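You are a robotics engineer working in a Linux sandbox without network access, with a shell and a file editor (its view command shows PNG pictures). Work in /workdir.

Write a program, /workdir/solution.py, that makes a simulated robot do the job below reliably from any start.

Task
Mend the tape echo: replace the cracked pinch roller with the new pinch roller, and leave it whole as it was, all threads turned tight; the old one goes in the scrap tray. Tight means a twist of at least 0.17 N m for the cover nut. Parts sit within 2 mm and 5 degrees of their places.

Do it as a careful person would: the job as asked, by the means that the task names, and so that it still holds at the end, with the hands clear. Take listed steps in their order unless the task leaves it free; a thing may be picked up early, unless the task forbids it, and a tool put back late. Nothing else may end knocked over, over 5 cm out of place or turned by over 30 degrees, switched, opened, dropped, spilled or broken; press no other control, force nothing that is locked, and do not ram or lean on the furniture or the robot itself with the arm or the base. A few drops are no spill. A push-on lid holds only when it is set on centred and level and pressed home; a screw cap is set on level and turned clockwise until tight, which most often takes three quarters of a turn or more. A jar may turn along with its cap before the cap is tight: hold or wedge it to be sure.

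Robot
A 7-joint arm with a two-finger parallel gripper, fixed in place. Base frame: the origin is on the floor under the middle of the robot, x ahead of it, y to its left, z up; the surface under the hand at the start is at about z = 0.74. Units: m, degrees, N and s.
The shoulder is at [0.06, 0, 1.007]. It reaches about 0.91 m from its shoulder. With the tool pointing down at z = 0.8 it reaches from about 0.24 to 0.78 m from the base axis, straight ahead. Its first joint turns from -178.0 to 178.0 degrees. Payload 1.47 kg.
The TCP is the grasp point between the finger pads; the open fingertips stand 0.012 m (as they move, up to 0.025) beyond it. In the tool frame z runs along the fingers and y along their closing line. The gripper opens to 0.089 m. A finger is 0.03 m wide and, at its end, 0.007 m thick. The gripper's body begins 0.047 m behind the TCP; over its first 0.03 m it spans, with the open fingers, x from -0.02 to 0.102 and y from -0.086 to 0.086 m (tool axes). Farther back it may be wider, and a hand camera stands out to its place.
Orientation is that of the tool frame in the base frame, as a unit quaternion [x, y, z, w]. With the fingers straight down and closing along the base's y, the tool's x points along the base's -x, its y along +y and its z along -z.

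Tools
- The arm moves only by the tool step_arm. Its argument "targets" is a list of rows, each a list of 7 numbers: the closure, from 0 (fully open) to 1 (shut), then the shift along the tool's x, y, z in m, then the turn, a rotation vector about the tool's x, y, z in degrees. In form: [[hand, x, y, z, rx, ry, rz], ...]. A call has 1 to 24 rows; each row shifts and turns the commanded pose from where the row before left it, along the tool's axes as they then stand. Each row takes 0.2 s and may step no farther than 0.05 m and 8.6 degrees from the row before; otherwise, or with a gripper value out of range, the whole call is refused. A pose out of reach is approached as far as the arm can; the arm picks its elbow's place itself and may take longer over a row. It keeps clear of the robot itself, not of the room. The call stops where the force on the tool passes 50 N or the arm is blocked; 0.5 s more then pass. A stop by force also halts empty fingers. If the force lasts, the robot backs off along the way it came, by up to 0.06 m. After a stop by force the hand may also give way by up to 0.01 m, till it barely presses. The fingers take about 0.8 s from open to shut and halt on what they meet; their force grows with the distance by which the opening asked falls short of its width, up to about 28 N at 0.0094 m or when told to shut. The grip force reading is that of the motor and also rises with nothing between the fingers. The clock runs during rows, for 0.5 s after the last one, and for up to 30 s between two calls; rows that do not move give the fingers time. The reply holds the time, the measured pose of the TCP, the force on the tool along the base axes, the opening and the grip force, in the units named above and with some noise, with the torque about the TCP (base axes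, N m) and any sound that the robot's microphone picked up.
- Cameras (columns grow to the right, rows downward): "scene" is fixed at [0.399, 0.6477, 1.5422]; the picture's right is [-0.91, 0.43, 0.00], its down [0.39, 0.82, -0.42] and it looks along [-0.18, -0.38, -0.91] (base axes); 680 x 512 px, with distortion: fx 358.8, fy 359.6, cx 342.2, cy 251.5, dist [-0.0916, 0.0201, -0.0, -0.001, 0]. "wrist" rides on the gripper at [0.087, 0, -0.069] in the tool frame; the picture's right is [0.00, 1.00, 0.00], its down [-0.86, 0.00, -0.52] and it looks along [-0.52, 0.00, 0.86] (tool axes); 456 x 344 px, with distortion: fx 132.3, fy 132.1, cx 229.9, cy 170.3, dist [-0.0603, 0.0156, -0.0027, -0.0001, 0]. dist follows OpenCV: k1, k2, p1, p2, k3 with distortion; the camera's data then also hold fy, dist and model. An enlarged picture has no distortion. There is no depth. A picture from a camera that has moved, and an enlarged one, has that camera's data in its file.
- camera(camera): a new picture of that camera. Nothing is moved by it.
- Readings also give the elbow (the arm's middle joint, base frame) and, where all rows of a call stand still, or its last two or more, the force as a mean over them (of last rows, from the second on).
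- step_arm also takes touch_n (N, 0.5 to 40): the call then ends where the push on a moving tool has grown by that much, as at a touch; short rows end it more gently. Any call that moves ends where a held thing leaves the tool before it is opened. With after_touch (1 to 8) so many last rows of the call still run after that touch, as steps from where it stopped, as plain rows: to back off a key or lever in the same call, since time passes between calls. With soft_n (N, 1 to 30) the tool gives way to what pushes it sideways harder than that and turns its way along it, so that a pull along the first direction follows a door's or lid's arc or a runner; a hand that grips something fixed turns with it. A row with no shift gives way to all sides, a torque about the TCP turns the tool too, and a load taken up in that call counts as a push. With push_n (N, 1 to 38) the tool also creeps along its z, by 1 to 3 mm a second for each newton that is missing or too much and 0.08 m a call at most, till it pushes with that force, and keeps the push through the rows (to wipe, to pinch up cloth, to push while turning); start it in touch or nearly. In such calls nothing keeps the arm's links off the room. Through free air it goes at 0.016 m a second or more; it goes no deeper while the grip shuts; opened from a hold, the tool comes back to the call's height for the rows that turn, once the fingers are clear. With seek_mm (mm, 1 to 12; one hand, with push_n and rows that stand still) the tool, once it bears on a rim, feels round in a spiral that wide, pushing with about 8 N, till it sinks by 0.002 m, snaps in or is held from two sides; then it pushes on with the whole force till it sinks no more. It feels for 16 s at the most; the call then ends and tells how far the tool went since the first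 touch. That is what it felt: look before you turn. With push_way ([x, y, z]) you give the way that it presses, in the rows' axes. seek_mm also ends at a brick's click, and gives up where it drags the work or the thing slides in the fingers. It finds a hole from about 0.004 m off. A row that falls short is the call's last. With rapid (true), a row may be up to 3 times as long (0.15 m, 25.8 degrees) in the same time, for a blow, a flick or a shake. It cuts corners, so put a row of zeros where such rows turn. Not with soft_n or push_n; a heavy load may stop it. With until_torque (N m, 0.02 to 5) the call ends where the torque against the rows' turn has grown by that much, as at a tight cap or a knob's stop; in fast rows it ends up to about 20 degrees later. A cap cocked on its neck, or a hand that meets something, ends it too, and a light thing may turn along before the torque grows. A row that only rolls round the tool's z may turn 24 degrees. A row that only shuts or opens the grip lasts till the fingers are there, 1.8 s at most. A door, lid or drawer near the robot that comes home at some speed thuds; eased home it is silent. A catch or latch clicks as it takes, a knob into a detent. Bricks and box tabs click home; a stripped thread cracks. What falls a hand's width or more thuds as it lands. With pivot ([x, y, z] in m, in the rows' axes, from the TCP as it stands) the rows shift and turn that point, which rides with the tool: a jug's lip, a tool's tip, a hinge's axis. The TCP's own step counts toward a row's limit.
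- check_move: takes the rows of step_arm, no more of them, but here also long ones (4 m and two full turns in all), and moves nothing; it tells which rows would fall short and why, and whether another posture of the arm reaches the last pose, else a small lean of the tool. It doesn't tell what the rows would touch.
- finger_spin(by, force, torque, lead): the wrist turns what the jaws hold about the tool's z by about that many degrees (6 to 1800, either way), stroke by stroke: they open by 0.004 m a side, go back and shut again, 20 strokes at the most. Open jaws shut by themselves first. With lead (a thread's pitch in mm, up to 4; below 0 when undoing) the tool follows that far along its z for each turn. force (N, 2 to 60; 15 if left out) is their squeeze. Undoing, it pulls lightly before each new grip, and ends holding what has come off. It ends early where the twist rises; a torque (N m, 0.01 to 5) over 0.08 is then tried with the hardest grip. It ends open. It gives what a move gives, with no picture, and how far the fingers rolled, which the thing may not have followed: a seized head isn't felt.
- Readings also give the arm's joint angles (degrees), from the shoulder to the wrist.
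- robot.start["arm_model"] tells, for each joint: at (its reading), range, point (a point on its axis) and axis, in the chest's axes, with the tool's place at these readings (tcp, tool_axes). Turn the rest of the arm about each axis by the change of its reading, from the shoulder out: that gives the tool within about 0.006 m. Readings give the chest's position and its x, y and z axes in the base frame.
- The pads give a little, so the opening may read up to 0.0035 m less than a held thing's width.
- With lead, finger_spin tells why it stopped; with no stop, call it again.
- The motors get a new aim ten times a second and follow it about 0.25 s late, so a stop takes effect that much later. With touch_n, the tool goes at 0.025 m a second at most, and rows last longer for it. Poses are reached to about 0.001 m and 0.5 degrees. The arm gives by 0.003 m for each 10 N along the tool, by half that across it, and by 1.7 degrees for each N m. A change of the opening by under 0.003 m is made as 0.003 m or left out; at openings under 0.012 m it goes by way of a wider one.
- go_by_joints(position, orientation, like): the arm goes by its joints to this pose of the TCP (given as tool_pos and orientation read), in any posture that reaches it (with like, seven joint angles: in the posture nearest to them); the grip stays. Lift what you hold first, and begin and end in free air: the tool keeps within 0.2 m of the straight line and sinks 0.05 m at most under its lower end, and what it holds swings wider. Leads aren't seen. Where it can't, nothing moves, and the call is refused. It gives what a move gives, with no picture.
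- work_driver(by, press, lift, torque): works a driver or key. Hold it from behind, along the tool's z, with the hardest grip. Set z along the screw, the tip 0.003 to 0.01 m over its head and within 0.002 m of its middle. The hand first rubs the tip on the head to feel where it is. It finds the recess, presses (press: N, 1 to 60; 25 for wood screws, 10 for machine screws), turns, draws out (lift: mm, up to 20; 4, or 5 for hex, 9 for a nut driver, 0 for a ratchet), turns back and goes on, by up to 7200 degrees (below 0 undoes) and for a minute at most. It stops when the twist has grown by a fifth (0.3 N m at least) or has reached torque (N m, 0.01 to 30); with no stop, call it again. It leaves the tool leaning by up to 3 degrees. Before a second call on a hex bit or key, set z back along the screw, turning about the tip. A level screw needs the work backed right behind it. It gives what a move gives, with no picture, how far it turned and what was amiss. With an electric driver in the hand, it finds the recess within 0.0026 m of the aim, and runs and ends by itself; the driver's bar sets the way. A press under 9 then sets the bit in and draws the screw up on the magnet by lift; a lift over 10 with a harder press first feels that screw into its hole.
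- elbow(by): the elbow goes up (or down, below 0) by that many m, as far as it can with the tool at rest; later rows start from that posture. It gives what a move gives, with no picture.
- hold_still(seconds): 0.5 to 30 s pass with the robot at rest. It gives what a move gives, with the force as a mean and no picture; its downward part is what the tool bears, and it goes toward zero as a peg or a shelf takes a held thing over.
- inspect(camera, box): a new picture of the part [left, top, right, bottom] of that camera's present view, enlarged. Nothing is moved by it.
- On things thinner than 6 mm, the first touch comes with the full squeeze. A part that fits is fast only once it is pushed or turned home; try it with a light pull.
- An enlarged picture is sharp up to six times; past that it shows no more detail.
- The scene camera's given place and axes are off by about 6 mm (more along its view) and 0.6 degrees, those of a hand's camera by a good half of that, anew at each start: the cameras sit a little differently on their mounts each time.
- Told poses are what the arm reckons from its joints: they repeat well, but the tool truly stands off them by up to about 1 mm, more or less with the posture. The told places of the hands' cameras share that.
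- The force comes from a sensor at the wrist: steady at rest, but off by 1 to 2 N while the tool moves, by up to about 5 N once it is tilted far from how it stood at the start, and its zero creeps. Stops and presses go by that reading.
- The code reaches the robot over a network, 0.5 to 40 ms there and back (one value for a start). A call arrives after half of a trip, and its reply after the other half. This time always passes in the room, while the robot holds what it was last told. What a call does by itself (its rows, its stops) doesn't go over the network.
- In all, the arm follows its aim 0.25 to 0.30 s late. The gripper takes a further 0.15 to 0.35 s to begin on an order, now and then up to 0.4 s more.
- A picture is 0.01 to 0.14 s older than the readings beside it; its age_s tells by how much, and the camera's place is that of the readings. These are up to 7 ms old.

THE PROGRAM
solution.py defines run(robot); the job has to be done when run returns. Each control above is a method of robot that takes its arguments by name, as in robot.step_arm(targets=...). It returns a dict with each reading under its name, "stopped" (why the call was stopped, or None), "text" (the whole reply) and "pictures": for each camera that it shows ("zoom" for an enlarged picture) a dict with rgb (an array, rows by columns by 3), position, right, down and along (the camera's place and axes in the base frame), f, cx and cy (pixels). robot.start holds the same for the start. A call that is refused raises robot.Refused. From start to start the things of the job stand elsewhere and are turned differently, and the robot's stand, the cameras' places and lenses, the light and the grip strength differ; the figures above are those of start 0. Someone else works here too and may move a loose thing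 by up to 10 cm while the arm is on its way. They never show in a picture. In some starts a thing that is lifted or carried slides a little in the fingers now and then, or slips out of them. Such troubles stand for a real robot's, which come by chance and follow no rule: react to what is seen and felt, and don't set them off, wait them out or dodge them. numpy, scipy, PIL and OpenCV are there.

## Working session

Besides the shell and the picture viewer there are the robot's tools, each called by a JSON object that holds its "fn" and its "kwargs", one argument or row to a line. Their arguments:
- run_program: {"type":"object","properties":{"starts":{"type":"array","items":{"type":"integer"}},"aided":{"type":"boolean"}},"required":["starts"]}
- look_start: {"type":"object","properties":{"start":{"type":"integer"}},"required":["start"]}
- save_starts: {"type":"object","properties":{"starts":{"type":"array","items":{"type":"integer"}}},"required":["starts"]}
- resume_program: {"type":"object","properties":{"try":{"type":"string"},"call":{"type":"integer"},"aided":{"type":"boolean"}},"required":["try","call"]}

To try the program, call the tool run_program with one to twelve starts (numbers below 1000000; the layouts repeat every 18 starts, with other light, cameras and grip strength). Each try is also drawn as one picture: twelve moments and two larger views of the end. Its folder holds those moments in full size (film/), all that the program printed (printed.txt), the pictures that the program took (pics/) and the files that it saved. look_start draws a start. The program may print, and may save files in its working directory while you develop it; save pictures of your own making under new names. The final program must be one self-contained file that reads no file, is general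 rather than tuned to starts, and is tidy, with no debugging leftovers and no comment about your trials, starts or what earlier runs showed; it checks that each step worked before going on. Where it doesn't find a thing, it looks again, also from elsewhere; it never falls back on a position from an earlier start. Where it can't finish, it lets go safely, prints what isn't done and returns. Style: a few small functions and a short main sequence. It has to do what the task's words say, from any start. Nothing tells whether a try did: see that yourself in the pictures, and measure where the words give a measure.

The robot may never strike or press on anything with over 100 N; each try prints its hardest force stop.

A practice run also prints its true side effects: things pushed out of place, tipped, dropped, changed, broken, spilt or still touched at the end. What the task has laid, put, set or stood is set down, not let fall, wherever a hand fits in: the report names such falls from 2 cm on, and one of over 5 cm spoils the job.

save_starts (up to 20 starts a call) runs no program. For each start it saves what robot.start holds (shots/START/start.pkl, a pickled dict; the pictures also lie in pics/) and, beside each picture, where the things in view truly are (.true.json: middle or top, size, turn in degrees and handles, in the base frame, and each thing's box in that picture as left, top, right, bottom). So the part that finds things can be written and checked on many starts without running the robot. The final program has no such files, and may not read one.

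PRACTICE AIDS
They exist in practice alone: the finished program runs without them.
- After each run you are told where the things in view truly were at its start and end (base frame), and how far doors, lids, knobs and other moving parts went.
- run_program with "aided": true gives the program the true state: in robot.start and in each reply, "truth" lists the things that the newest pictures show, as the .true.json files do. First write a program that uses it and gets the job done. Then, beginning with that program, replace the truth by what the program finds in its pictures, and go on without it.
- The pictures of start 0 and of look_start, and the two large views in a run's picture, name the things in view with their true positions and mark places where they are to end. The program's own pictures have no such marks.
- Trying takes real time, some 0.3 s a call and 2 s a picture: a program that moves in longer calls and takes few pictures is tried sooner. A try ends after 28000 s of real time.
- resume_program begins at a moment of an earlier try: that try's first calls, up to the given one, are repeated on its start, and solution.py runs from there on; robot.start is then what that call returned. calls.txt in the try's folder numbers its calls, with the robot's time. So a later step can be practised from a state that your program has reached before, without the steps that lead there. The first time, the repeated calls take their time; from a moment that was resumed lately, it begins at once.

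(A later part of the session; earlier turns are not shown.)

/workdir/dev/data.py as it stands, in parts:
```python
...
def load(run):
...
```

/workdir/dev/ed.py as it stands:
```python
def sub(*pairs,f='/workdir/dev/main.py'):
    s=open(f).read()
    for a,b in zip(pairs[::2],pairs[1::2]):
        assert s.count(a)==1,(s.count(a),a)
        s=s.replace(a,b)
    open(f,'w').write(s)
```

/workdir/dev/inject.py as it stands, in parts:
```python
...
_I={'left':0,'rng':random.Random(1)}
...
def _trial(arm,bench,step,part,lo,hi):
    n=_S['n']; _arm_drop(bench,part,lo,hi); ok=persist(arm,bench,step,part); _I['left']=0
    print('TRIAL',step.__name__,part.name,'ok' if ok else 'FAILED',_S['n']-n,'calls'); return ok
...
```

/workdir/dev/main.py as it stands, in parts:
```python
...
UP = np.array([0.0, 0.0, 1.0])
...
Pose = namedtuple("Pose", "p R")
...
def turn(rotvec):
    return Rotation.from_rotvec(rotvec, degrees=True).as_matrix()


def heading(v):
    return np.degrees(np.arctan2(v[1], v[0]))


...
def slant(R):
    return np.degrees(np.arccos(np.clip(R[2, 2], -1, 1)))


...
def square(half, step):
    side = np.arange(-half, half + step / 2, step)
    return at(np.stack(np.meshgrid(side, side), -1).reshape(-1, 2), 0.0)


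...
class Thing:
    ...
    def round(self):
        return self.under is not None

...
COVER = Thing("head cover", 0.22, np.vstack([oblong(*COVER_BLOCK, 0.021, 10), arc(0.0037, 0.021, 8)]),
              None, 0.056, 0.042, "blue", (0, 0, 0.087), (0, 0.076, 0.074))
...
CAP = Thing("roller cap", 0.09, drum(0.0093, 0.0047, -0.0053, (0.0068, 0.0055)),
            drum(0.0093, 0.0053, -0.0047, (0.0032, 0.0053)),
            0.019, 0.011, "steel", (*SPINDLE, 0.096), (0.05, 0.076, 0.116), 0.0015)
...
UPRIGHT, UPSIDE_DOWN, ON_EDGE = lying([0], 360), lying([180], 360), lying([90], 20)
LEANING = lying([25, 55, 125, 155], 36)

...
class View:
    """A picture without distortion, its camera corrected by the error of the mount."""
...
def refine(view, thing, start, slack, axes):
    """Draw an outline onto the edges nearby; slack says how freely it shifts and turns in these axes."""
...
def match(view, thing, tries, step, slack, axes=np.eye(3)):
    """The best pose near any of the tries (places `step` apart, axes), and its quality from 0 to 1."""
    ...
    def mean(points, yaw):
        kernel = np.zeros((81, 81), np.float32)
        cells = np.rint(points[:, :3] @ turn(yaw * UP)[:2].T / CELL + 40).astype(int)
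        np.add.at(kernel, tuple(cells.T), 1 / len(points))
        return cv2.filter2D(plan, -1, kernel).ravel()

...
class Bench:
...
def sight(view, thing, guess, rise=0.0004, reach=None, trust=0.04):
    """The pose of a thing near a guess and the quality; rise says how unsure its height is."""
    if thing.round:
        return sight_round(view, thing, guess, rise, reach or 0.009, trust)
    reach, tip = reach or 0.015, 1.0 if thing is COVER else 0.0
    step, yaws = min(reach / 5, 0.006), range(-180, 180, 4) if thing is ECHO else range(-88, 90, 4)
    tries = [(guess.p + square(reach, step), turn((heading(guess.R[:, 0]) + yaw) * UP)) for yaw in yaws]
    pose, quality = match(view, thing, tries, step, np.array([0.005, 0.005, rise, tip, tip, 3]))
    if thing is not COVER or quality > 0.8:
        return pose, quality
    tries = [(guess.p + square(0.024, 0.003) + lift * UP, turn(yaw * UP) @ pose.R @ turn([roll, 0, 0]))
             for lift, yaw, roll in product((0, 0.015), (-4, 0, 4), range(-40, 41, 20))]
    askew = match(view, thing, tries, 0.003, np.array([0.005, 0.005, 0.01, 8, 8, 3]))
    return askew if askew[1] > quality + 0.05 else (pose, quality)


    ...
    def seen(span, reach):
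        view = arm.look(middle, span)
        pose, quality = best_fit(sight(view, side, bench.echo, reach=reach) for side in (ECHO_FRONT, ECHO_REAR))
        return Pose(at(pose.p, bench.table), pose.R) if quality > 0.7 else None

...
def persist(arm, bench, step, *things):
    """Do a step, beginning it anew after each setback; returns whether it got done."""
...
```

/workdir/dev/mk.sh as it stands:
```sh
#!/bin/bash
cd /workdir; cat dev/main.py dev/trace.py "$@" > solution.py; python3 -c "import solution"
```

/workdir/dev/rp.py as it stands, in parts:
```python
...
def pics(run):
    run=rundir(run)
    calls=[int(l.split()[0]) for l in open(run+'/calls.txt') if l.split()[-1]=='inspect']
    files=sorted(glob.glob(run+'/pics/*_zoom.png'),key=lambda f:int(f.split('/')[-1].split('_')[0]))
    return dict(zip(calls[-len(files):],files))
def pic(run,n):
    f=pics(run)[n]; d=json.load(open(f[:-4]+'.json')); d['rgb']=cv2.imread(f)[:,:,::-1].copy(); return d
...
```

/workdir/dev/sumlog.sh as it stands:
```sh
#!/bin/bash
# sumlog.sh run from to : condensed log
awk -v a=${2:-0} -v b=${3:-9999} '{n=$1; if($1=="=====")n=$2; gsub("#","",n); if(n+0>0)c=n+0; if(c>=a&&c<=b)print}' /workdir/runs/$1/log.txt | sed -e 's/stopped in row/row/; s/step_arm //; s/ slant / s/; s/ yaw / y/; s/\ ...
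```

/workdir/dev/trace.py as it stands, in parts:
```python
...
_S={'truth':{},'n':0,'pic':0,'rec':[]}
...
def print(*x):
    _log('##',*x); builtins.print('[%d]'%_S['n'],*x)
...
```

```bash
cd /workdir; grep DROP runs/030_start16/log.txt; dev/sumlog.sh 030_start16 111 187 120 | grep -v 'M 0.00';  dev/sumlog.sh 030_start16 375 415 120| grep -v 'M 0.00'; cd dev;  python3 rp.py 030_start16 3 456 $(awk '/head cover q/{n=substr($1,2)+0; if(n>110&&n<320)print n}' ../runs/030_start16/log.txt | head -1) 186 $(awk '/head cover q/{n=substr($1,2)+0; if(n>374&&n<400)print n}' ../runs/030_start16/log.txt | sed -n '1p;5,7p')
```

```text
!! DROP 110 head cover at [  0.  34. 155.] None 0.0
!! DROP 232 head cover at [  0.  48. 141.] None 0.0
!! DROP 317 head cover at [ -1.   3. 155.] None 0.0
!! DROP 374 head cover at [ -1.  36. 154.] None 0.0
 #114 head cover q 0.75 [0.4466 0.3204 0.8457] s7 y144.1 err [-0.4 -0.6 -1.3] tilt 8 M 0.62 D 0.00
 #119 head cover q 0.60 [0.4494 0.3227 0.8475] s0 y144.3 err [2.4 1.7 0.5] tilt 8 M 0.49 D 0.00
 #122 head cover q 0.49 [0.4652 0.3376 0.8436] s0 y126.1 err [18.2 16.6 -3.4] tilt 8 M 0.39 D 0.10
 123 pin_down head cover [0.4581 0.3299 0.8468] err [11.1 8.9 -0.2] tilt 8 M -0.25
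 #126 head cover q 0.70 [0.4472 0.3204 0.8492] s11 y143.5 err [0.2 -0.6 2.2] tilt 8 M 0.57 D 0.00
 #131 head cover q 0.59 [0.4491 0.3228 0.8514] s0 y144.2 err [2.1 1.8 4.4] tilt 8 M 0.49 D 0.00
 #134 head cover q 0.71 [0.4655 0.3346 0.8687] s7 y144.2 err [18.5 13.6 21.7] tilt 8 M 0.58 D 0.00
 135 pin_down head cover [0.4622 0.3249 0.8625] err [15.2 3.9 15.5] tilt 8 M -0.15
 #138 head cover q 0.81 [0.4468 0.3202 0.8458] s7 y144.2 err [-0.2 -0.8 -1.2] tilt 8 M 0.73 D 0.00
 #140 head cover q 0.46 [0.392 0.3247 0.778 ] s47 y147.9 err [-55. 3.7 -69. ] tilt 8 M 0.38 D 0.50
 #141 head cover q 0.52 [0.7038 0.1808 0.7587] s22 y45.3 err [256.8 -140.2 -88.3] tilt 8 M 0.24 D 0.00
 #143 head cover q 0.55 [0.4494 0.3225 0.8481] s0 y144.5 err [2.4 1.5 1.1] tilt 8 M 0.46 D 0.00
 #146 head cover q 0.72 [0.4652 0.3342 0.8685] s8 y143.8 err [18.2 13.2 21.5] tilt 8 M 0.61 D 0.00
 147 pin_down head cover [0.4626 0.3241 0.8609] err [15.6 3.1 13.9] tilt 8 M -0.15
 #150 head cover q 0.57 [0.4545 0.3167 0.8474] s2 y146.9 err [7.5 -4.3 0.4] tilt 8 M 0.45 D 0.00
 #152 head cover q 0.51 [0.4763 0.2607 0.7813] s15 y151.2 err [29.3 -60.3 -65.7] tilt 8 M 0.44 D 0.00
 #153 head cover q 0.86 [0.6199 0.1641 0.7599] s36 y50.8 err [172.9 -156.9 -87.1] tilt 8 M 0.65 D 0.00
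 154 track [-1.7 -0.8 -1.7] F [0.8, 0.3, -0.5] [0.6182, 0.1633, 0.933] 19
 #157 head cover q 0.60 [0.4503 0.3216 0.8459] s0 y144.4 err [3.3 0.6 -1.1] tilt 8 M 0.49 D 0.00
 #160 head cover q 0.63 [0.4514 0.3241 0.8533] s25 y144.3 err [4.4 3.1 6.3] tilt 8 M 0.52 D 0.00
 161 pin_down head cover [0.4516 0.321 0.8446] err [4.6 0. -2.4] tilt 8 M 0.50
 #164 tape echo q 0.71 [0.4056 0.2874 0.7397] s0 y-55.6 
 #164 tape echo q 0.60 [0.4056 0.2873 0.7399] s0 y-55.7 
 #166 head cover q 0.72 [0.4463 0.3188 0.8515] s16 y144.1 err [-0.7 -2.2 4.5] tilt 8 M 0.61 
 168 best_stance head cover at [0.4463 0.3188 0.8515] rel -105 lean 0 x 0.030 [1, 0, 0, 0, 0, 0]
 #172 head cover q 0.60 [0.4431 0.3161 0.858 ] s26 y144.1 err [-3.9 -4.9 11. ] tilt 8 M 0.53 
## had lain [-4. 53. 107.] 8
 #177 head cover q 0.36 [0.4496 0.3092 0.8617] s15 y143.9 err [5.6 -8.8 3.7] tilt 8 hold [19.9 -1.9 27.7] tilt -15.0 kep
 179 best_stance head cover at [0.4683 0.3303 0.8347] rel -85 lean -15 x 0.020 [1, 0, 0, 0, 0, 0]
 #181 head cover q 0.44 [0.4685 0.3307 0.8662] s0 y124.5 err [1.5 -9.3 6.2] tilt 7 hold [20.7 -1.7 27.7] tilt -14.5 kept
 183 {'touch_n': 2.5} t 415.7 [0.4765, 0.3209, 0.8725] F [1.0, 0.7, 0.2] w 0.0573 gf 26.3 row 9: touch 
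 #186 head cover q 0.63 [0.4632 0.34 0.835 ] s0 y123.0 err [-0.8 0. 0. ] tilt 0 M 0.58 
## Setback: the head cover is not seen where it was set
 #378 head cover q 0.78 [0.4243 0.2799 0.8321] s1 y124.4 err [-11.7 -27.1 -7.9] tilt 69 M 0.63 D 0.00
 #380 head cover q 0.80 [0.426 0.2681 0.7595] s24 y124.7 err [-10. -38.9 -80.5] tilt 69 M 0.66 D 0.50
 #383 head cover q 0.78 [0.4273 0.3016 0.8444] s20 y124.5 err [-8.7 -5.4 4.4] tilt 69 M 0.59 D 0.00
 #386 head cover q 0.80 [0.4281 0.3024 0.844 ] s22 y124.2 err [-7.9 -4.6 4. ] tilt 69 M 0.60 D 0.00
 387 pin_down head cover [0.4276 0.302 0.844 ] err [-8.4 -5. 4. ] tilt 69 M 0.45
 #390 tape echo q 0.72 [0.4055 0.2875 0.7398] s0 y-55.7 
 #390 tape echo q 0.67 [0.4055 0.2874 0.7399] s0 y-55.6 
 #392 head cover q 0.82 [0.4278 0.2993 0.8479] s17 y124.8 err [-8.2 -7.7 7.9] tilt 69 M 0.65 
 394 best_stance head cover at [0.4278 0.2993 0.8479] rel -86 lean 0 x -0.030 [3, 0, 0, 0, 0, 0]
## had lain [ 1. 36. 100.] 69
## Setback: the head cover does not lie as it did
 #403 tape echo q 0.74 [0.4051 0.2874 0.7398] s0 y-55.7 
 #403 tape echo q 0.67 [0.4053 0.2875 0.7399] s0 y-55.7 
 #405 head cover q 0.82 [0.4254 0.3037 0.8488] s17 y124.1 err [-10.6 -3.3 8.8] tilt 69 M 0.64 
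 407 best_stance head cover at [0.4251 0.3036 0.8479] rel -84 lean 0 x -0.030 [3, 0, 0, 0, 0, 0]
 #411 head cover q 0.72 [0.4212 0.3092 0.8482] s21 y124.3 err [-14.8 2.2 8.2] tilt 69 M 0.56 
 414 track [2.2 1.6 2.8] F [4.3, 2.8, 2.8] [0.407, 0.3354, 0.8713] 1
## Setback: the fingers missed the head cover
```

View /workdir/dev/a.png

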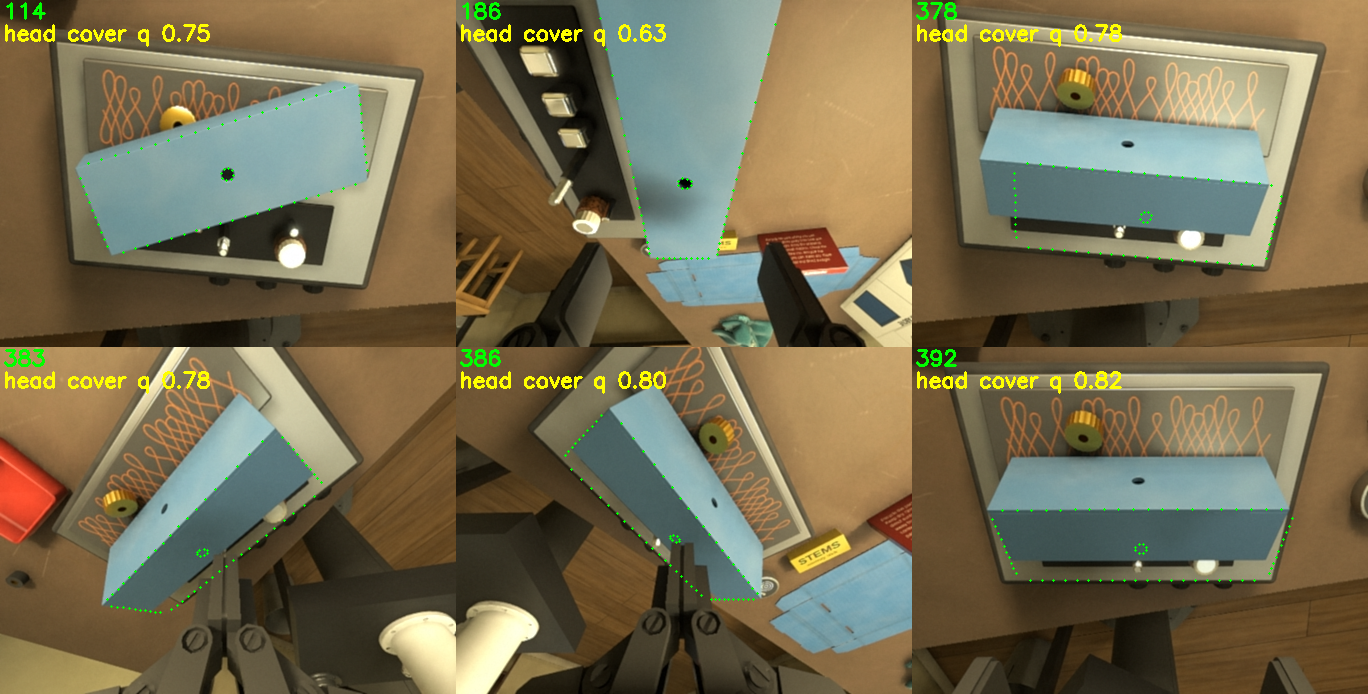

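```bash
cd /workdir/dev; cp main.py main_b4box.py; python3 - <<'EOF'
from ed import sub
sub('''        outline = self.top
        if self.round:
''','''        outline = self.top
        if self is COVER:       # its rim is seen below the walls that face the eye
            rim = outline[np.abs(outline[:, :2]).max(1) > 0.01]
            walls = rim[:, :3] * (1 - rim[:, 3:]) * (1, 1, 0)
            rim[(((eye - p).reshape(-1, 3).mean(0) @ R - rim[:, :3]) * walls).sum(1) > 0, 2] -= self.height
            outline = np.vstack([outline, rim])
        if self.round:
''')
EOF
cat > v8.py <<'EOF'
import glob,pickle,numpy as np,sys,collections,time,importlib
import rp
mods={k:importlib.import_module(k) for k in sys.argv[1:]}
res=collections.defaultdict(list); rng=np.random.default_rng(0)
for r in ('027_start13','028_start13','029_start13','030_start16'):
    r='/workdir/runs/'+r; rec=pickle.load(open(r+'/rec.pkl','rb')); log=open(r+'/log.txt').read().split('\n')
    holds={int(l.split()[0][1:]) for l in log if ' hold [' in l}; seen=collections.Counter()
    for n,name,p,R,q,eye,axes,f,c,truth in rec:
        if name!='head cover' or n in holds: continue
        t=truth[name]; key=tuple(t['centre'])
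        if np.linalg.norm(p-t['centre'])>0.035 or t['tilt']>50: continue
        seen[key]+=1
        if seen[key]>(12 if t['tilt'] else 2): continue
        off=rng.normal(0,0.005,3)
        for k,M in mods.items():
            v=M.View(rp.pic(r,n),np.zeros(6)); v.eye,v.axes=eye,axes
            pose,q2=M.sight(v,M.COVER,M.Pose(t['centre']+off,M.turn(M.heading(R[:,0])*M.UP)),0.003)
            res[k,t['tilt']>2].append([np.linalg.norm(pose.p-t['centre'])*1000,q2,abs(M.slant(pose.R)-t['tilt'])])
for k,v in sorted(res.items()): v=np.array(v); print(k,len(v),'median',np.median(v,0).round(2),'p90',np.percentile(v,90,axis=0).round(2),'q10 %.2f'%np.percentile(v[:,1],10),'bad',(v[:,0]>5).sum())
EOF
time python3 v8.py main_b4box main
```

```text
('main', False) 46 median [0.69 0.87 0.36] p90 [5.16 0.92 1.11] q10 0.79 bad 5
('main', True) 49 median [0.93 0.89 0.49] p90 [7.16 0.95 8.86] q10 0.62 bad 8
('main_b4box', False) 46 median [0.73 0.86 0.43] p90 [9.18 0.94 1.19] q10 0.77 bad 7
('main_b4box', True) 49 median [1.41 0.87 0.85] p90 [13.24  0.96 14.59] q10 0.62 bad 15
real	1m21.018s
user	1m18.619s
sys	0m2.281s
```

```bash
cd /workdir/dev; python3 - <<'EOF'
s=open('main.py').read()
a=s.replace('''    if thing is not COVER or quality > 0.8:
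        return pose, quality
    tries = [(guess.p + square(0.024, 0.003) + lift * UP, turn(yaw * UP) @ pose.R @ turn([roll, 0, 0]))
             for lift, yaw, roll in product((0, 0.015), (-4, 0, 4), range(-40, 41, 20))]
    askew = match(view, thing, tries, 0.003, np.array([0.005, 0.005, 0.01, 8, 8, 3]))
    return askew if askew[1] > quality + 0.05 else (pose, quality)
''','''    if thing is not COVER or quality > 0.87:
        return pose, quality
    loose = np.array([0.005, 0.005, 0.01, 8, 8, 3])
    tries = [(guess.p + square(0.021, 0.003) + lift * UP, turn(yaw * UP) @ pose.R @ turn([roll, pitch, 0]))
             for lift, yaw, (roll, pitch) in product((-0.01, 0, 0.012), (-3, 3), ASKEW)]
    askew = refine(view, thing, match(view, thing, tries, 0.003, loose)[0], loose, np.eye(3))
    return askew if askew[1] > quality + 0.02 else (pose, quality)
''').replace("LEANING = ","ASKEW = [(0, 0), (0, -8), (0, 8), (-18, 0), (18, 0), (-36, 0), (36, 0)]     # roll and pitch of a fallen cover\nLEANING = ")
open('mA.py','w').write(a)
EOF
time python3 v8.py mA
```

```text
('mA', False) 46 median [0.68 0.87 0.36] p90 [5.12 0.94 1.17] q10 0.79 bad 5
('mA', True) 49 median [1.04 0.92 0.28] p90 [ 6.99  0.96 12.5 ] q10 0.71 bad 6
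real	1m0.748s
user	0m59.104s
sys	0m1.540s
```

```bash
cd /workdir/dev; cp mA.py main.py; sed -i 's/^            res\[k,t/            if np.linalg.norm(pose.p-t["centre"])>0.005: print(r[-11:],n,((pose.p-t["centre"])*1000).round(1),(off*1000).round(),"q %.2f"%q2,t["tilt"],int(M.slant(pose.R)),"eye %.3f"%eye[2])\n&/' v8.py; python3 v8.py main
```

```text
028_start13 122 [ 3.6 -2.3 -5.3] [-1.  8. -2.] q 0.75 17 0 eye 0.981
029_start13 248 [ 5.2 -0.3 -5.7] [ 2. -1. -6.] q 0.80 22 0 eye 0.981
029_start13 279 [ 0.5  1.7 16.8] [8. 5. 5.] q 0.84 0 1 eye 1.046
029_start13 315 [2.4 1.  8.1] [ 3. -1. -7.] q 0.72 0 7 eye 1.166
030_start16 134 [ 18.1  20.7 -18.9] [ 1. 12. -4.] q 0.61 8 15 eye 0.980
030_start16 146 [ 17.6  20.2 -18.9] [ 15.  -0. -10.] q 0.61 8 15 eye 0.979
030_start16 186 [ 2.1 -8.7  7.4] [-7.  6.  8.] q 0.59 0 1 eye 0.943
030_start16 193 [ 2.3 -0.6  8.8] [-6. -6. -9.] q 0.88 0 5 eye 1.044
030_start16 218 [-1.   7.6 12.8] [ 6. -2.  4.] q 0.85 0 1 eye 1.045
030_start16 244 [-18.3 -21.9  -0.2] [-6.  1. -0.] q 0.73 25 39 eye 0.980
030_start16 250 [-14.6 -10.5  14.7] [ 5. -5.  4.] q 0.71 25 2 eye 1.045
('main', False) 46 median [0.68 0.87 0.36] p90 [5.12 0.94 1.17] q10 0.79 bad 5
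('main', True) 49 median [1.04 0.92 0.28] p90 [ 6.99  0.96 12.5 ] q10 0.71 bad 6
```

```bash
cd /workdir/dev; cat > x4.py <<'EOF'
def experiment(arm,bench):
    _I['rng'].seed(_S['n']+int(arm.p[0]*1e4))
    for i in range(5):
        if not _trial(arm,bench,lay_aside,CAP,0.02,0.13): break
        if not _trial(arm,bench,press_on,CAP,0.01,0.13): break
    persist(arm,bench,stand_clear)
EOF
python3 mkres.py 026_start16 112 inject.py x4.py
```

```text
(no output)
```

{"fn": "resume_program", "kwargs": {
  "try": "026_start16",
  "call": 112,
  "aided": true
}}

```text
start 16: the program ran to its end; ended at 1567 s after 1078 calls; force stops 0; side effects: none; picture: runs/031_start16/film.png
truly, at the start (base frame, m): tape echo middle [0.436, 0.308, 0.8], turned -56.0 degrees; new pinch roller middle [0.343, 0.622, 0.747], turned -119.0 degrees; head cover middle [0.406, 0.288, 0.827], turned -56.0 degrees; cover nut middle [0.406, 0.288, 0.855], turned -56.0 degrees; scrap tray top [0.467, 0.527, 0.744], turned 117.0 degrees; tape echo time knob middle [0.362, 0.258, 0.778], turned to 135.0 degrees (shut 0.0, open 270.0); tape echo repeat knob middle [0.385, 0.223, 0.778], turned to 135.0 degrees (shut 0.0, open 270.0)
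truly, at the end (base frame, m): tape echo middle [0.436, 0.308, 0.8], turned -56.0 degrees; new pinch roller middle [0.343, 0.622, 0.747], turned -119.0 degrees; head cover middle [0.464, 0.327, 0.835], turned -56.0 degrees; roller cap middle [0.463, 0.261, 0.815], turned -59.0 degrees; cracked pinch roller middle [0.429, 0.243, 0.823], turned -56.0 degrees; scrap tray top [0.467, 0.527, 0.744], turned 117.0 degrees; tape echo time knob middle [0.362, 0.258, 0.778], turned to 135.0 degrees (shut 0.0, open 270.0); tape echo repeat knob middle [0.385, 0.223, 0.778], turned to 135.0 degrees (shut 0.0, open 270.0); tape echo mix knob middle [0.409, 0.188, 0.778], turned to 135.0 degrees (shut 0.0, open 270.0); badge tin middle [0.555, 0.11, 0.749], turned -33.0 degrees; scrap tray middle [0.467, 0.527, 0.753], turned 117.0 degrees; memory stick pack middle [0.626, 0.18, 0.748], turned 39.0 degrees; cased cassette middle [0.727, 0.263, 0.775], turned 45.0 degrees; blue card box left front ear middle [0.624, 0.057, 0.741], turned to -0.0 degrees (shut 90.0, open 0.0); blue card box left side middle [0.696, 0.129, 0.741], turned to 0.0 degrees (shut 90.0, open 0.0)
truly, parts that move: tape echo time knob turns from 0 (shut) to 270 (open) degrees: 135 at the start, 135 to 135 on the way, 135 at the end; tape echo repeat knob turns from 0 (shut) to 270 (open) degrees: 135 at the start, 135 to 135 on the way, 135 at the end; blue card box left side turns from 90 (shut) to 0 (open) degrees: 0 at the start, 0 to 0 on the way, 0 at the end; blue card box left front ear turns from 90 (shut) to 0 (open) degrees: -0 at the start, -0 to -0 on the way, -0 at the end; blue card box left back ear turns from 90 (shut) to 0 (open) degrees: 0 at the start, 0 to 0 on the way, 0 at the end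; blue card box left lid wing turns from 90 (shut) to 0 (open) degrees: 0 at the start, 0 to 0 on the way, 0 at the end; blue card box front wall turns from 90 (shut) to 0 (open) degrees: -0 at the start, -0 to -0 on the way, -0 at the end; blue card box wall top turns from 90 (shut) to 0 (open) degrees: -0 at the start, -0 to -0 on the way, -0 at the end
[135] Setback: injected drop of the roller cap
[274] Setback: the roller cap is not to be seen
[420] Setback: the roller cap is not to be seen
[568] Setback: the roller cap is not to be seen
[724] Setback: the roller cap is not to be seen
[875] Setback: the roller cap is not to be seen
[1030] Setback: the roller cap is not to be seen
[1188] Setback: the roller cap is not to be seen
[1188] TRIAL lay_aside roller cap FAILED 1074 calls
```

```bash
cd /workdir; ls runs | tail -3; grep DROP runs/031_start16/log.txt; dev/sumlog.sh 031_start16 135 185 135; cd dev; python3 - <<'EOF'
import rp
P=rp.pics('031_start16'); print([n for n in P if 135<n<175])
EOF
```

```text
029_start13
030_start16
031_start16
!! DROP 135 roller cap at [ 51.  36. 133.] None 0.0
 140 changes roller cap ['err [-30.8 -14.7 30.2] tilt 150', 'err [-42.8 -30.7 -0.8] tilt 150', 'err [-8.8 -4.7 -0.8] tilt 150', 'err [ 
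 #141 roller cap q 0.43 [0.4398 0.2512 0.8492] s90 y159.4 err [-23.2 -9.8 34.2] tilt 150 M 0.00 D 0.00
 #142 roller cap q 0.37 [0.4298 0.2368 0.8142] s0 y95.9 err [-33.2 -24.2 -0.8] tilt 150 M 0.00 D 0.30
 #143 roller cap q 0.44 [0.4629 0.2614 0.8177] s148 y64.3 err [-0.1 0.4 2.7] tilt 150 M 0.00 D 0.00
 #144 roller cap q 0.28 [0.467 0.5596 0.7532] s90 y21.1 err [ 4. 298.6 -61.8] tilt 150 M 0.00 D 0.00
 #145 roller cap q 0.18 [0.4838 0.5261 0.7532] s90 y20.4 err [20.8 265.1 -61.8] tilt 150 M 0.00 D 0.00
 #148 roller cap q 0.54 [0.428 0.2167 0.8196] s49 y-145.4 err [-35. -44.3 4.6] tilt 150 M 0.32 D 0.00
 #149 roller cap q 0.29 [0.5154 0.3178 0.8232] s90 y34.7 err [52.4 56.8 8.2] tilt 150 M 0.00 D 0.00
 #150 roller cap q 0.42 [0.441 0.2486 0.8182] s90 y120.9 err [-22. -12.4 3.2] tilt 150 M 0.00 D 0.00
 #151 roller cap q 0.48 [0.4481 0.2481 0.8196] s55 y-144.4 err [-14.9 -12.9 4.6] tilt 150 M 0.35 D 0.00
 #153 roller cap q 0.54 [0.4579 0.2574 0.8184] s121 y-171.9 err [-5.1 -3.6 3.4] tilt 150 M 0.37 D 0.00
 #156 roller cap q 0.35 [0.4583 0.2514 0.8166] s90 y-113.6 err [-4.7 -9.6 1.6] tilt 150 M 0.00 D 0.00
 156 pin_down roller cap [0.4583 0.2514 0.8166] err [-4.7 -9.6 1.6] tilt 150 M 0.00
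 #158 roller cap q 0.41 [0.4254 0.21 0.8194] s111 y34.6 err [-37.6 -51. 4.4] tilt 150 M 0.00 D 0.00
 158 pin_down roller cap [0.4254 0.21 0.8194] err [-37.6 -51. 4.4] tilt 150 M 0.00
 #167 roller cap q 0.45 [0.3968 0.3234 0.8372] s90 y-133.8 err [-66.2 62.4 22.2] tilt 150 M 0.00 D 0.00
 #168 roller cap q 0.42 [0.3957 0.2867 0.8182] s90 y111.3 err [-67.3 25.7 3.2] tilt 150 M 0.00 D 0.00
 #169 roller cap q 0.47 [0.3715 0.3462 0.8182] s90 y-138.7 err [-91.5 85.2 3.2] tilt 150 M 0.20 D 0.00
 #170 roller cap q 0.50 [0.4631 0.2356 0.8182] s90 y-57.2 err [ 0.1 -25.4 3.2] tilt 150 M 0.27 D 0.00
 #171 roller cap q 0.45 [0.53 0.295 0.8147] s90 y-145.9 err [67. 34. -0.3] tilt 150 M 0.00 D 0.00
 #172 roller cap q 0.45 [0.515 0.317 0.8147] s90 y-145.1 err [52. 56. -0.3] tilt 150 M 0.05 D 0.00
 #173 roller cap q 0.41 [0.4838 0.3626 0.8147] s90 y-146.4 err [20.8 101.6 -0.3] tilt 150 M 0.00 D 0.00
 #174 roller cap q 0.41 [0.4718 0.3801 0.8147] s90 y-145.9 err [ 8.8 119.1 -0.3] tilt 150 M 0.00 D 0.00
 #183 roller cap q 0.59 [0.3832 0.3443 0.8372] s90 y120.4 err [-79.8 83.3 22.2] tilt 150 M 0.27 D 0.00
 #184 roller cap q 0.65 [0.4049 0.3128 0.8372] s90 y-58.4 err [-58.1 51.8 22.2] tilt 150 M 0.37 D 0.00
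 #185 roller cap q 0.39 [0.398 0.2797 0.8182] s90 y-52.5 err [-65. 18.7 3.2] tilt 150 M 0.00 D 0.00
[140, 141, 142, 143, 144, 145, 147, 148, 149, 150, 151, 153, 154, 156, 158, 160, 161, 162, 163, 164, 165, 166, 167, 168, 169, 170, 171, 172, 173, 174]
```

```bash
cd /workdir && ls && ls dev && wc -l dev/main.py && cat dev/mk.sh && cat dev/trace.py
```

```text
dev
pics
runs
shots
solution.py
start0
a.png
b.png
c.png
cal.pkl
core.py
data.py
e1.py
e10.py
e11.py
e2.py
e3.py
e4.py
e5.py
e6.py
e7.py
e8.py
e9.py
ed.py
extra_res.py
inject.py
lib0.py
mA.py
main.py
main_b4box.py
main_v1.py
mk.sh
mkres.py
mont.py
p1.py
rp.py
scenes0.png
scenes1.png
scenes2.png
sumlog.sh
t1.py
t10.py
t2.py
t3.py
t4.py
t5.py
t6.py
t7.py
t8.py
t9.py
tints.py
trace.py
u1.py
u10.py
u11.py
u12.py
u2.py
u3.py
u4.py
u5.py
u6.py
u7.py
u8.py
u9.py
v1.py
v2.py
v3.py
v4.py
v5.py
v6.py
v7.py
v8.py
vis.py
x1.py
x2.py
x3.py
x4.py
xflip.py
1289 dev/main.py
#!/bin/bash
cd /workdir; cat dev/main.py dev/trace.py "$@" > solution.py; python3 -c "import solution"


# ======== development trace ========
import builtins, pickle, time, traceback
np.set_printoptions(precision=4, suppress=True, linewidth=200)
_S={'truth':{},'n':0,'pic':0,'rec':[]}
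_NAMES={'cracked roller':'cracked pinch roller','new roller':'new pinch roller'}
def _log(*x):
    with open('log.txt','a') as f: builtins.print(*x,file=f)
def print(*x):
    _log('##',*x); builtins.print('[%d]'%_S['n'],*x)
class _Proxy:
    def __init__(s,r): s._r=r; s.start=r.start; s.Refused=r.Refused
    def __getattr__(s,name):
        def f(**k):
            _S['n']+=1
            try: r=getattr(s._r,name)(**k)
            except s._r.Refused as e: _S['n']-=1; _log('REFUSED',name,e); raise
            for t in r.get('truth',[]):
                if 'size' in t and 'centre' in t: _S['truth'][t['name']]=t
            if name=='inspect': _S['pic']=_S['n']
            if name=='check_move':
                if 'short' in r['text']: _log('  ',_S['n'],'check',r['text'][:110])
            elif 'tool_pos' in r:
                if name=='step_arm' and 'last' in _S and not r['stopped'] and 'push_n' not in k:
                    p=np.array(_S['last']['tool_pos']); R=Rotation.from_quat(_S['last']['orientation']).as_matrix()
                    for row in k['targets']: p=p+R@row[1:4]; R=R@turn(row[4:])
                    e=(np.array(r['tool_pos'])-p)*1000
                    if np.linalg.norm(e)>_S.get('verb',2): _log('  ',_S['n'],'track',e.round(1),'F',r['force'],r['tool_pos'],len(k['targets']))
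                _S['last']=r
                kk={a:b for a,b in k.items() if a not in('targets','like','orientation','position')}
                if r['stopped'] or r.get('heard') or name!='step_arm' or 'push_n' in k:
                    _log('  ',_S['n'],name,kk,'t',r['clock'],r['tool_pos'],'F',r['force'],'w',r['gripper_width'],'gf',r['grip_force'],(r['stopped'] or '').replace('the force on the tool changed by as much as was asked','touch')[:60].split(';')[0],r.get('heard') or '',r.get('fingers rolled',''),r['joint angles'] if name!='step_arm' else '')
            return r
        return f
def _err(thing,pose):
    t=_S['truth'].get(_NAMES.get(thing.name,thing.name))
    if not t or pose is None or thing.name in('tape echo',): return ''
    return 'err %s tilt %d'%(((pose.p-t['centre'])*1000).round(1),t['tilt'])
_match=match
def match(view,thing,tries,step,slack,axes=np.eye(3)):
    pose,q=_match(view,thing,tries,step,slack,axes); _S.setdefault('m',[]).append((view,pose,q)); _S['m']=_S['m'][-4:]
    return pose,q
def _see(view,thing,pose,q,more=''):
    _log('   #%d'%_S['pic'],thing.name,'q %.2f'%q,pose.p,'slant %.0f yaw %.1f'%(slant(pose.R),heading(pose.R[:,2 if thing.round else 0])),_err(thing,pose),more)
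    _S['rec'].append((_S['pic'],thing.name,pose.p,pose.R,q,view.eye,view.axes,view.f,view.centre,dict(_S['truth']))); pickle.dump(_S['rec'],open('rec.pkl','wb'))
def _wrap(name,show=lambda a,r:''):
    g=globals()[name]
    def f(*a,**k):
        r=g(*a,**k); _log(' ',_S['n'],name,*[x.name for x in a if isinstance(x,Thing)],show(a,r)); return r
    globals()[name]=f
_wrap('best_stance',lambda a,r:'at %s rel %.0f lean %.0f x %.3f %s'%(r[0],wrap(azimuth(r[0])-r[1]),r[2],r[3][0],_gap((*a[:3],r[0]),r[1:])))
def _gap(a,r):
    H=a[1].heights(a[2]); R=tool_axes(*r[:2]); p=a[3]-R@r[2]
    im=np.clip((H-a[1].table)*800+(H>a[1].table)*40,0,255).astype('u1'); im=cv2.cvtColor(im,cv2.COLOR_GRAY2BGR); im[~a[1].tabletop(),0]=90
    c=lambda p:tuple(int(x) for x in((p[1]+.9)/CELL,(p[0]+.9)/CELL)); cv2.line(im,c(a[3]),c(a[3]+0.1*R[:,0]),(0,0,255)); cv2.imwrite('map%03d.png'%_S['n'],im[225:,75:][::-1,::-1])
    return [int(sum(cost*((q[:,2]<widened(H,m)[cell(q)]-.002).any()) for m,cost in CROWDING)) for q in (p+piece@R.T for piece in hand_shape(gap_for(a[2])))]
_recognise=recognise
def recognise(view,bench,thing,*a,**k):
    r=_recognise(view,bench,thing,*a,**k)
    with open('log.txt','rb+') as f: f.seek(-1,2); f.truncate()
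    _log('M %.2f'%r[1],'D %.2f'%bench.doubt(thing,r[0].p) if thing not in bench.poses else '')
    return r
_sight=sight
def sight(view,thing,*a,**k):
    pose,q=_sight(view,thing,*a,**k); _see(view,thing,pose,q); return pose,q
_check_hold=check_hold
def check_hold(arm):
    _S['m']=[]; r=_check_hold(arm); v=_S['m'][0][0]; _see(v,arm.load,arm.held_pose(),max(m[2] for m in _S['m']),'hold %s tilt %.1f kept %.2f slid %.2f'%((arm.hold.offset*1000).round(1),arm.hold.tilt,_S['m'][0][2],_S['m'][1][2])); return r
_wrap('pin_down',lambda a,r:'%s %s M %.2f'%(r[0].p,_err(a[2],r[0]),r[1]))
_wrap('changes',lambda a,r:[_err(a[2],x) for x in r])
_wrap('touch_top',lambda a,r:'%.4f vs %.4f'%(r,a[1][2]))
_persist=persist
def persist(arm,bench,step,*things):
    _log('=====',_S['n'],step.__name__,*[t.name for t in things],'t',arm.state['clock'])
    pickle.dump((_S['n'],arm.mount,bench.table,bench.echo and tuple(bench.echo),bench.grey,{k.name:tuple(v) for k,v in bench.poses.items()},(bench.bound*100).round().astype('u1'),{k.name:v for k,v in bench.missing.items()},arm.eye,arm.sight),open('state%03d.pkl'%_S['n'],'wb'))
    r=_persist(arm,bench,step,*things)
    if step is calibrate: _log('  mount',arm.mount,'table %.4f'%bench.table,'echo',bench.echo and bench.echo.p)
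    return r
_run=run
def run(robot):
    try: _run(_Proxy(robot))
    except Exception: print(traceback.format_exc()[-900:])
```

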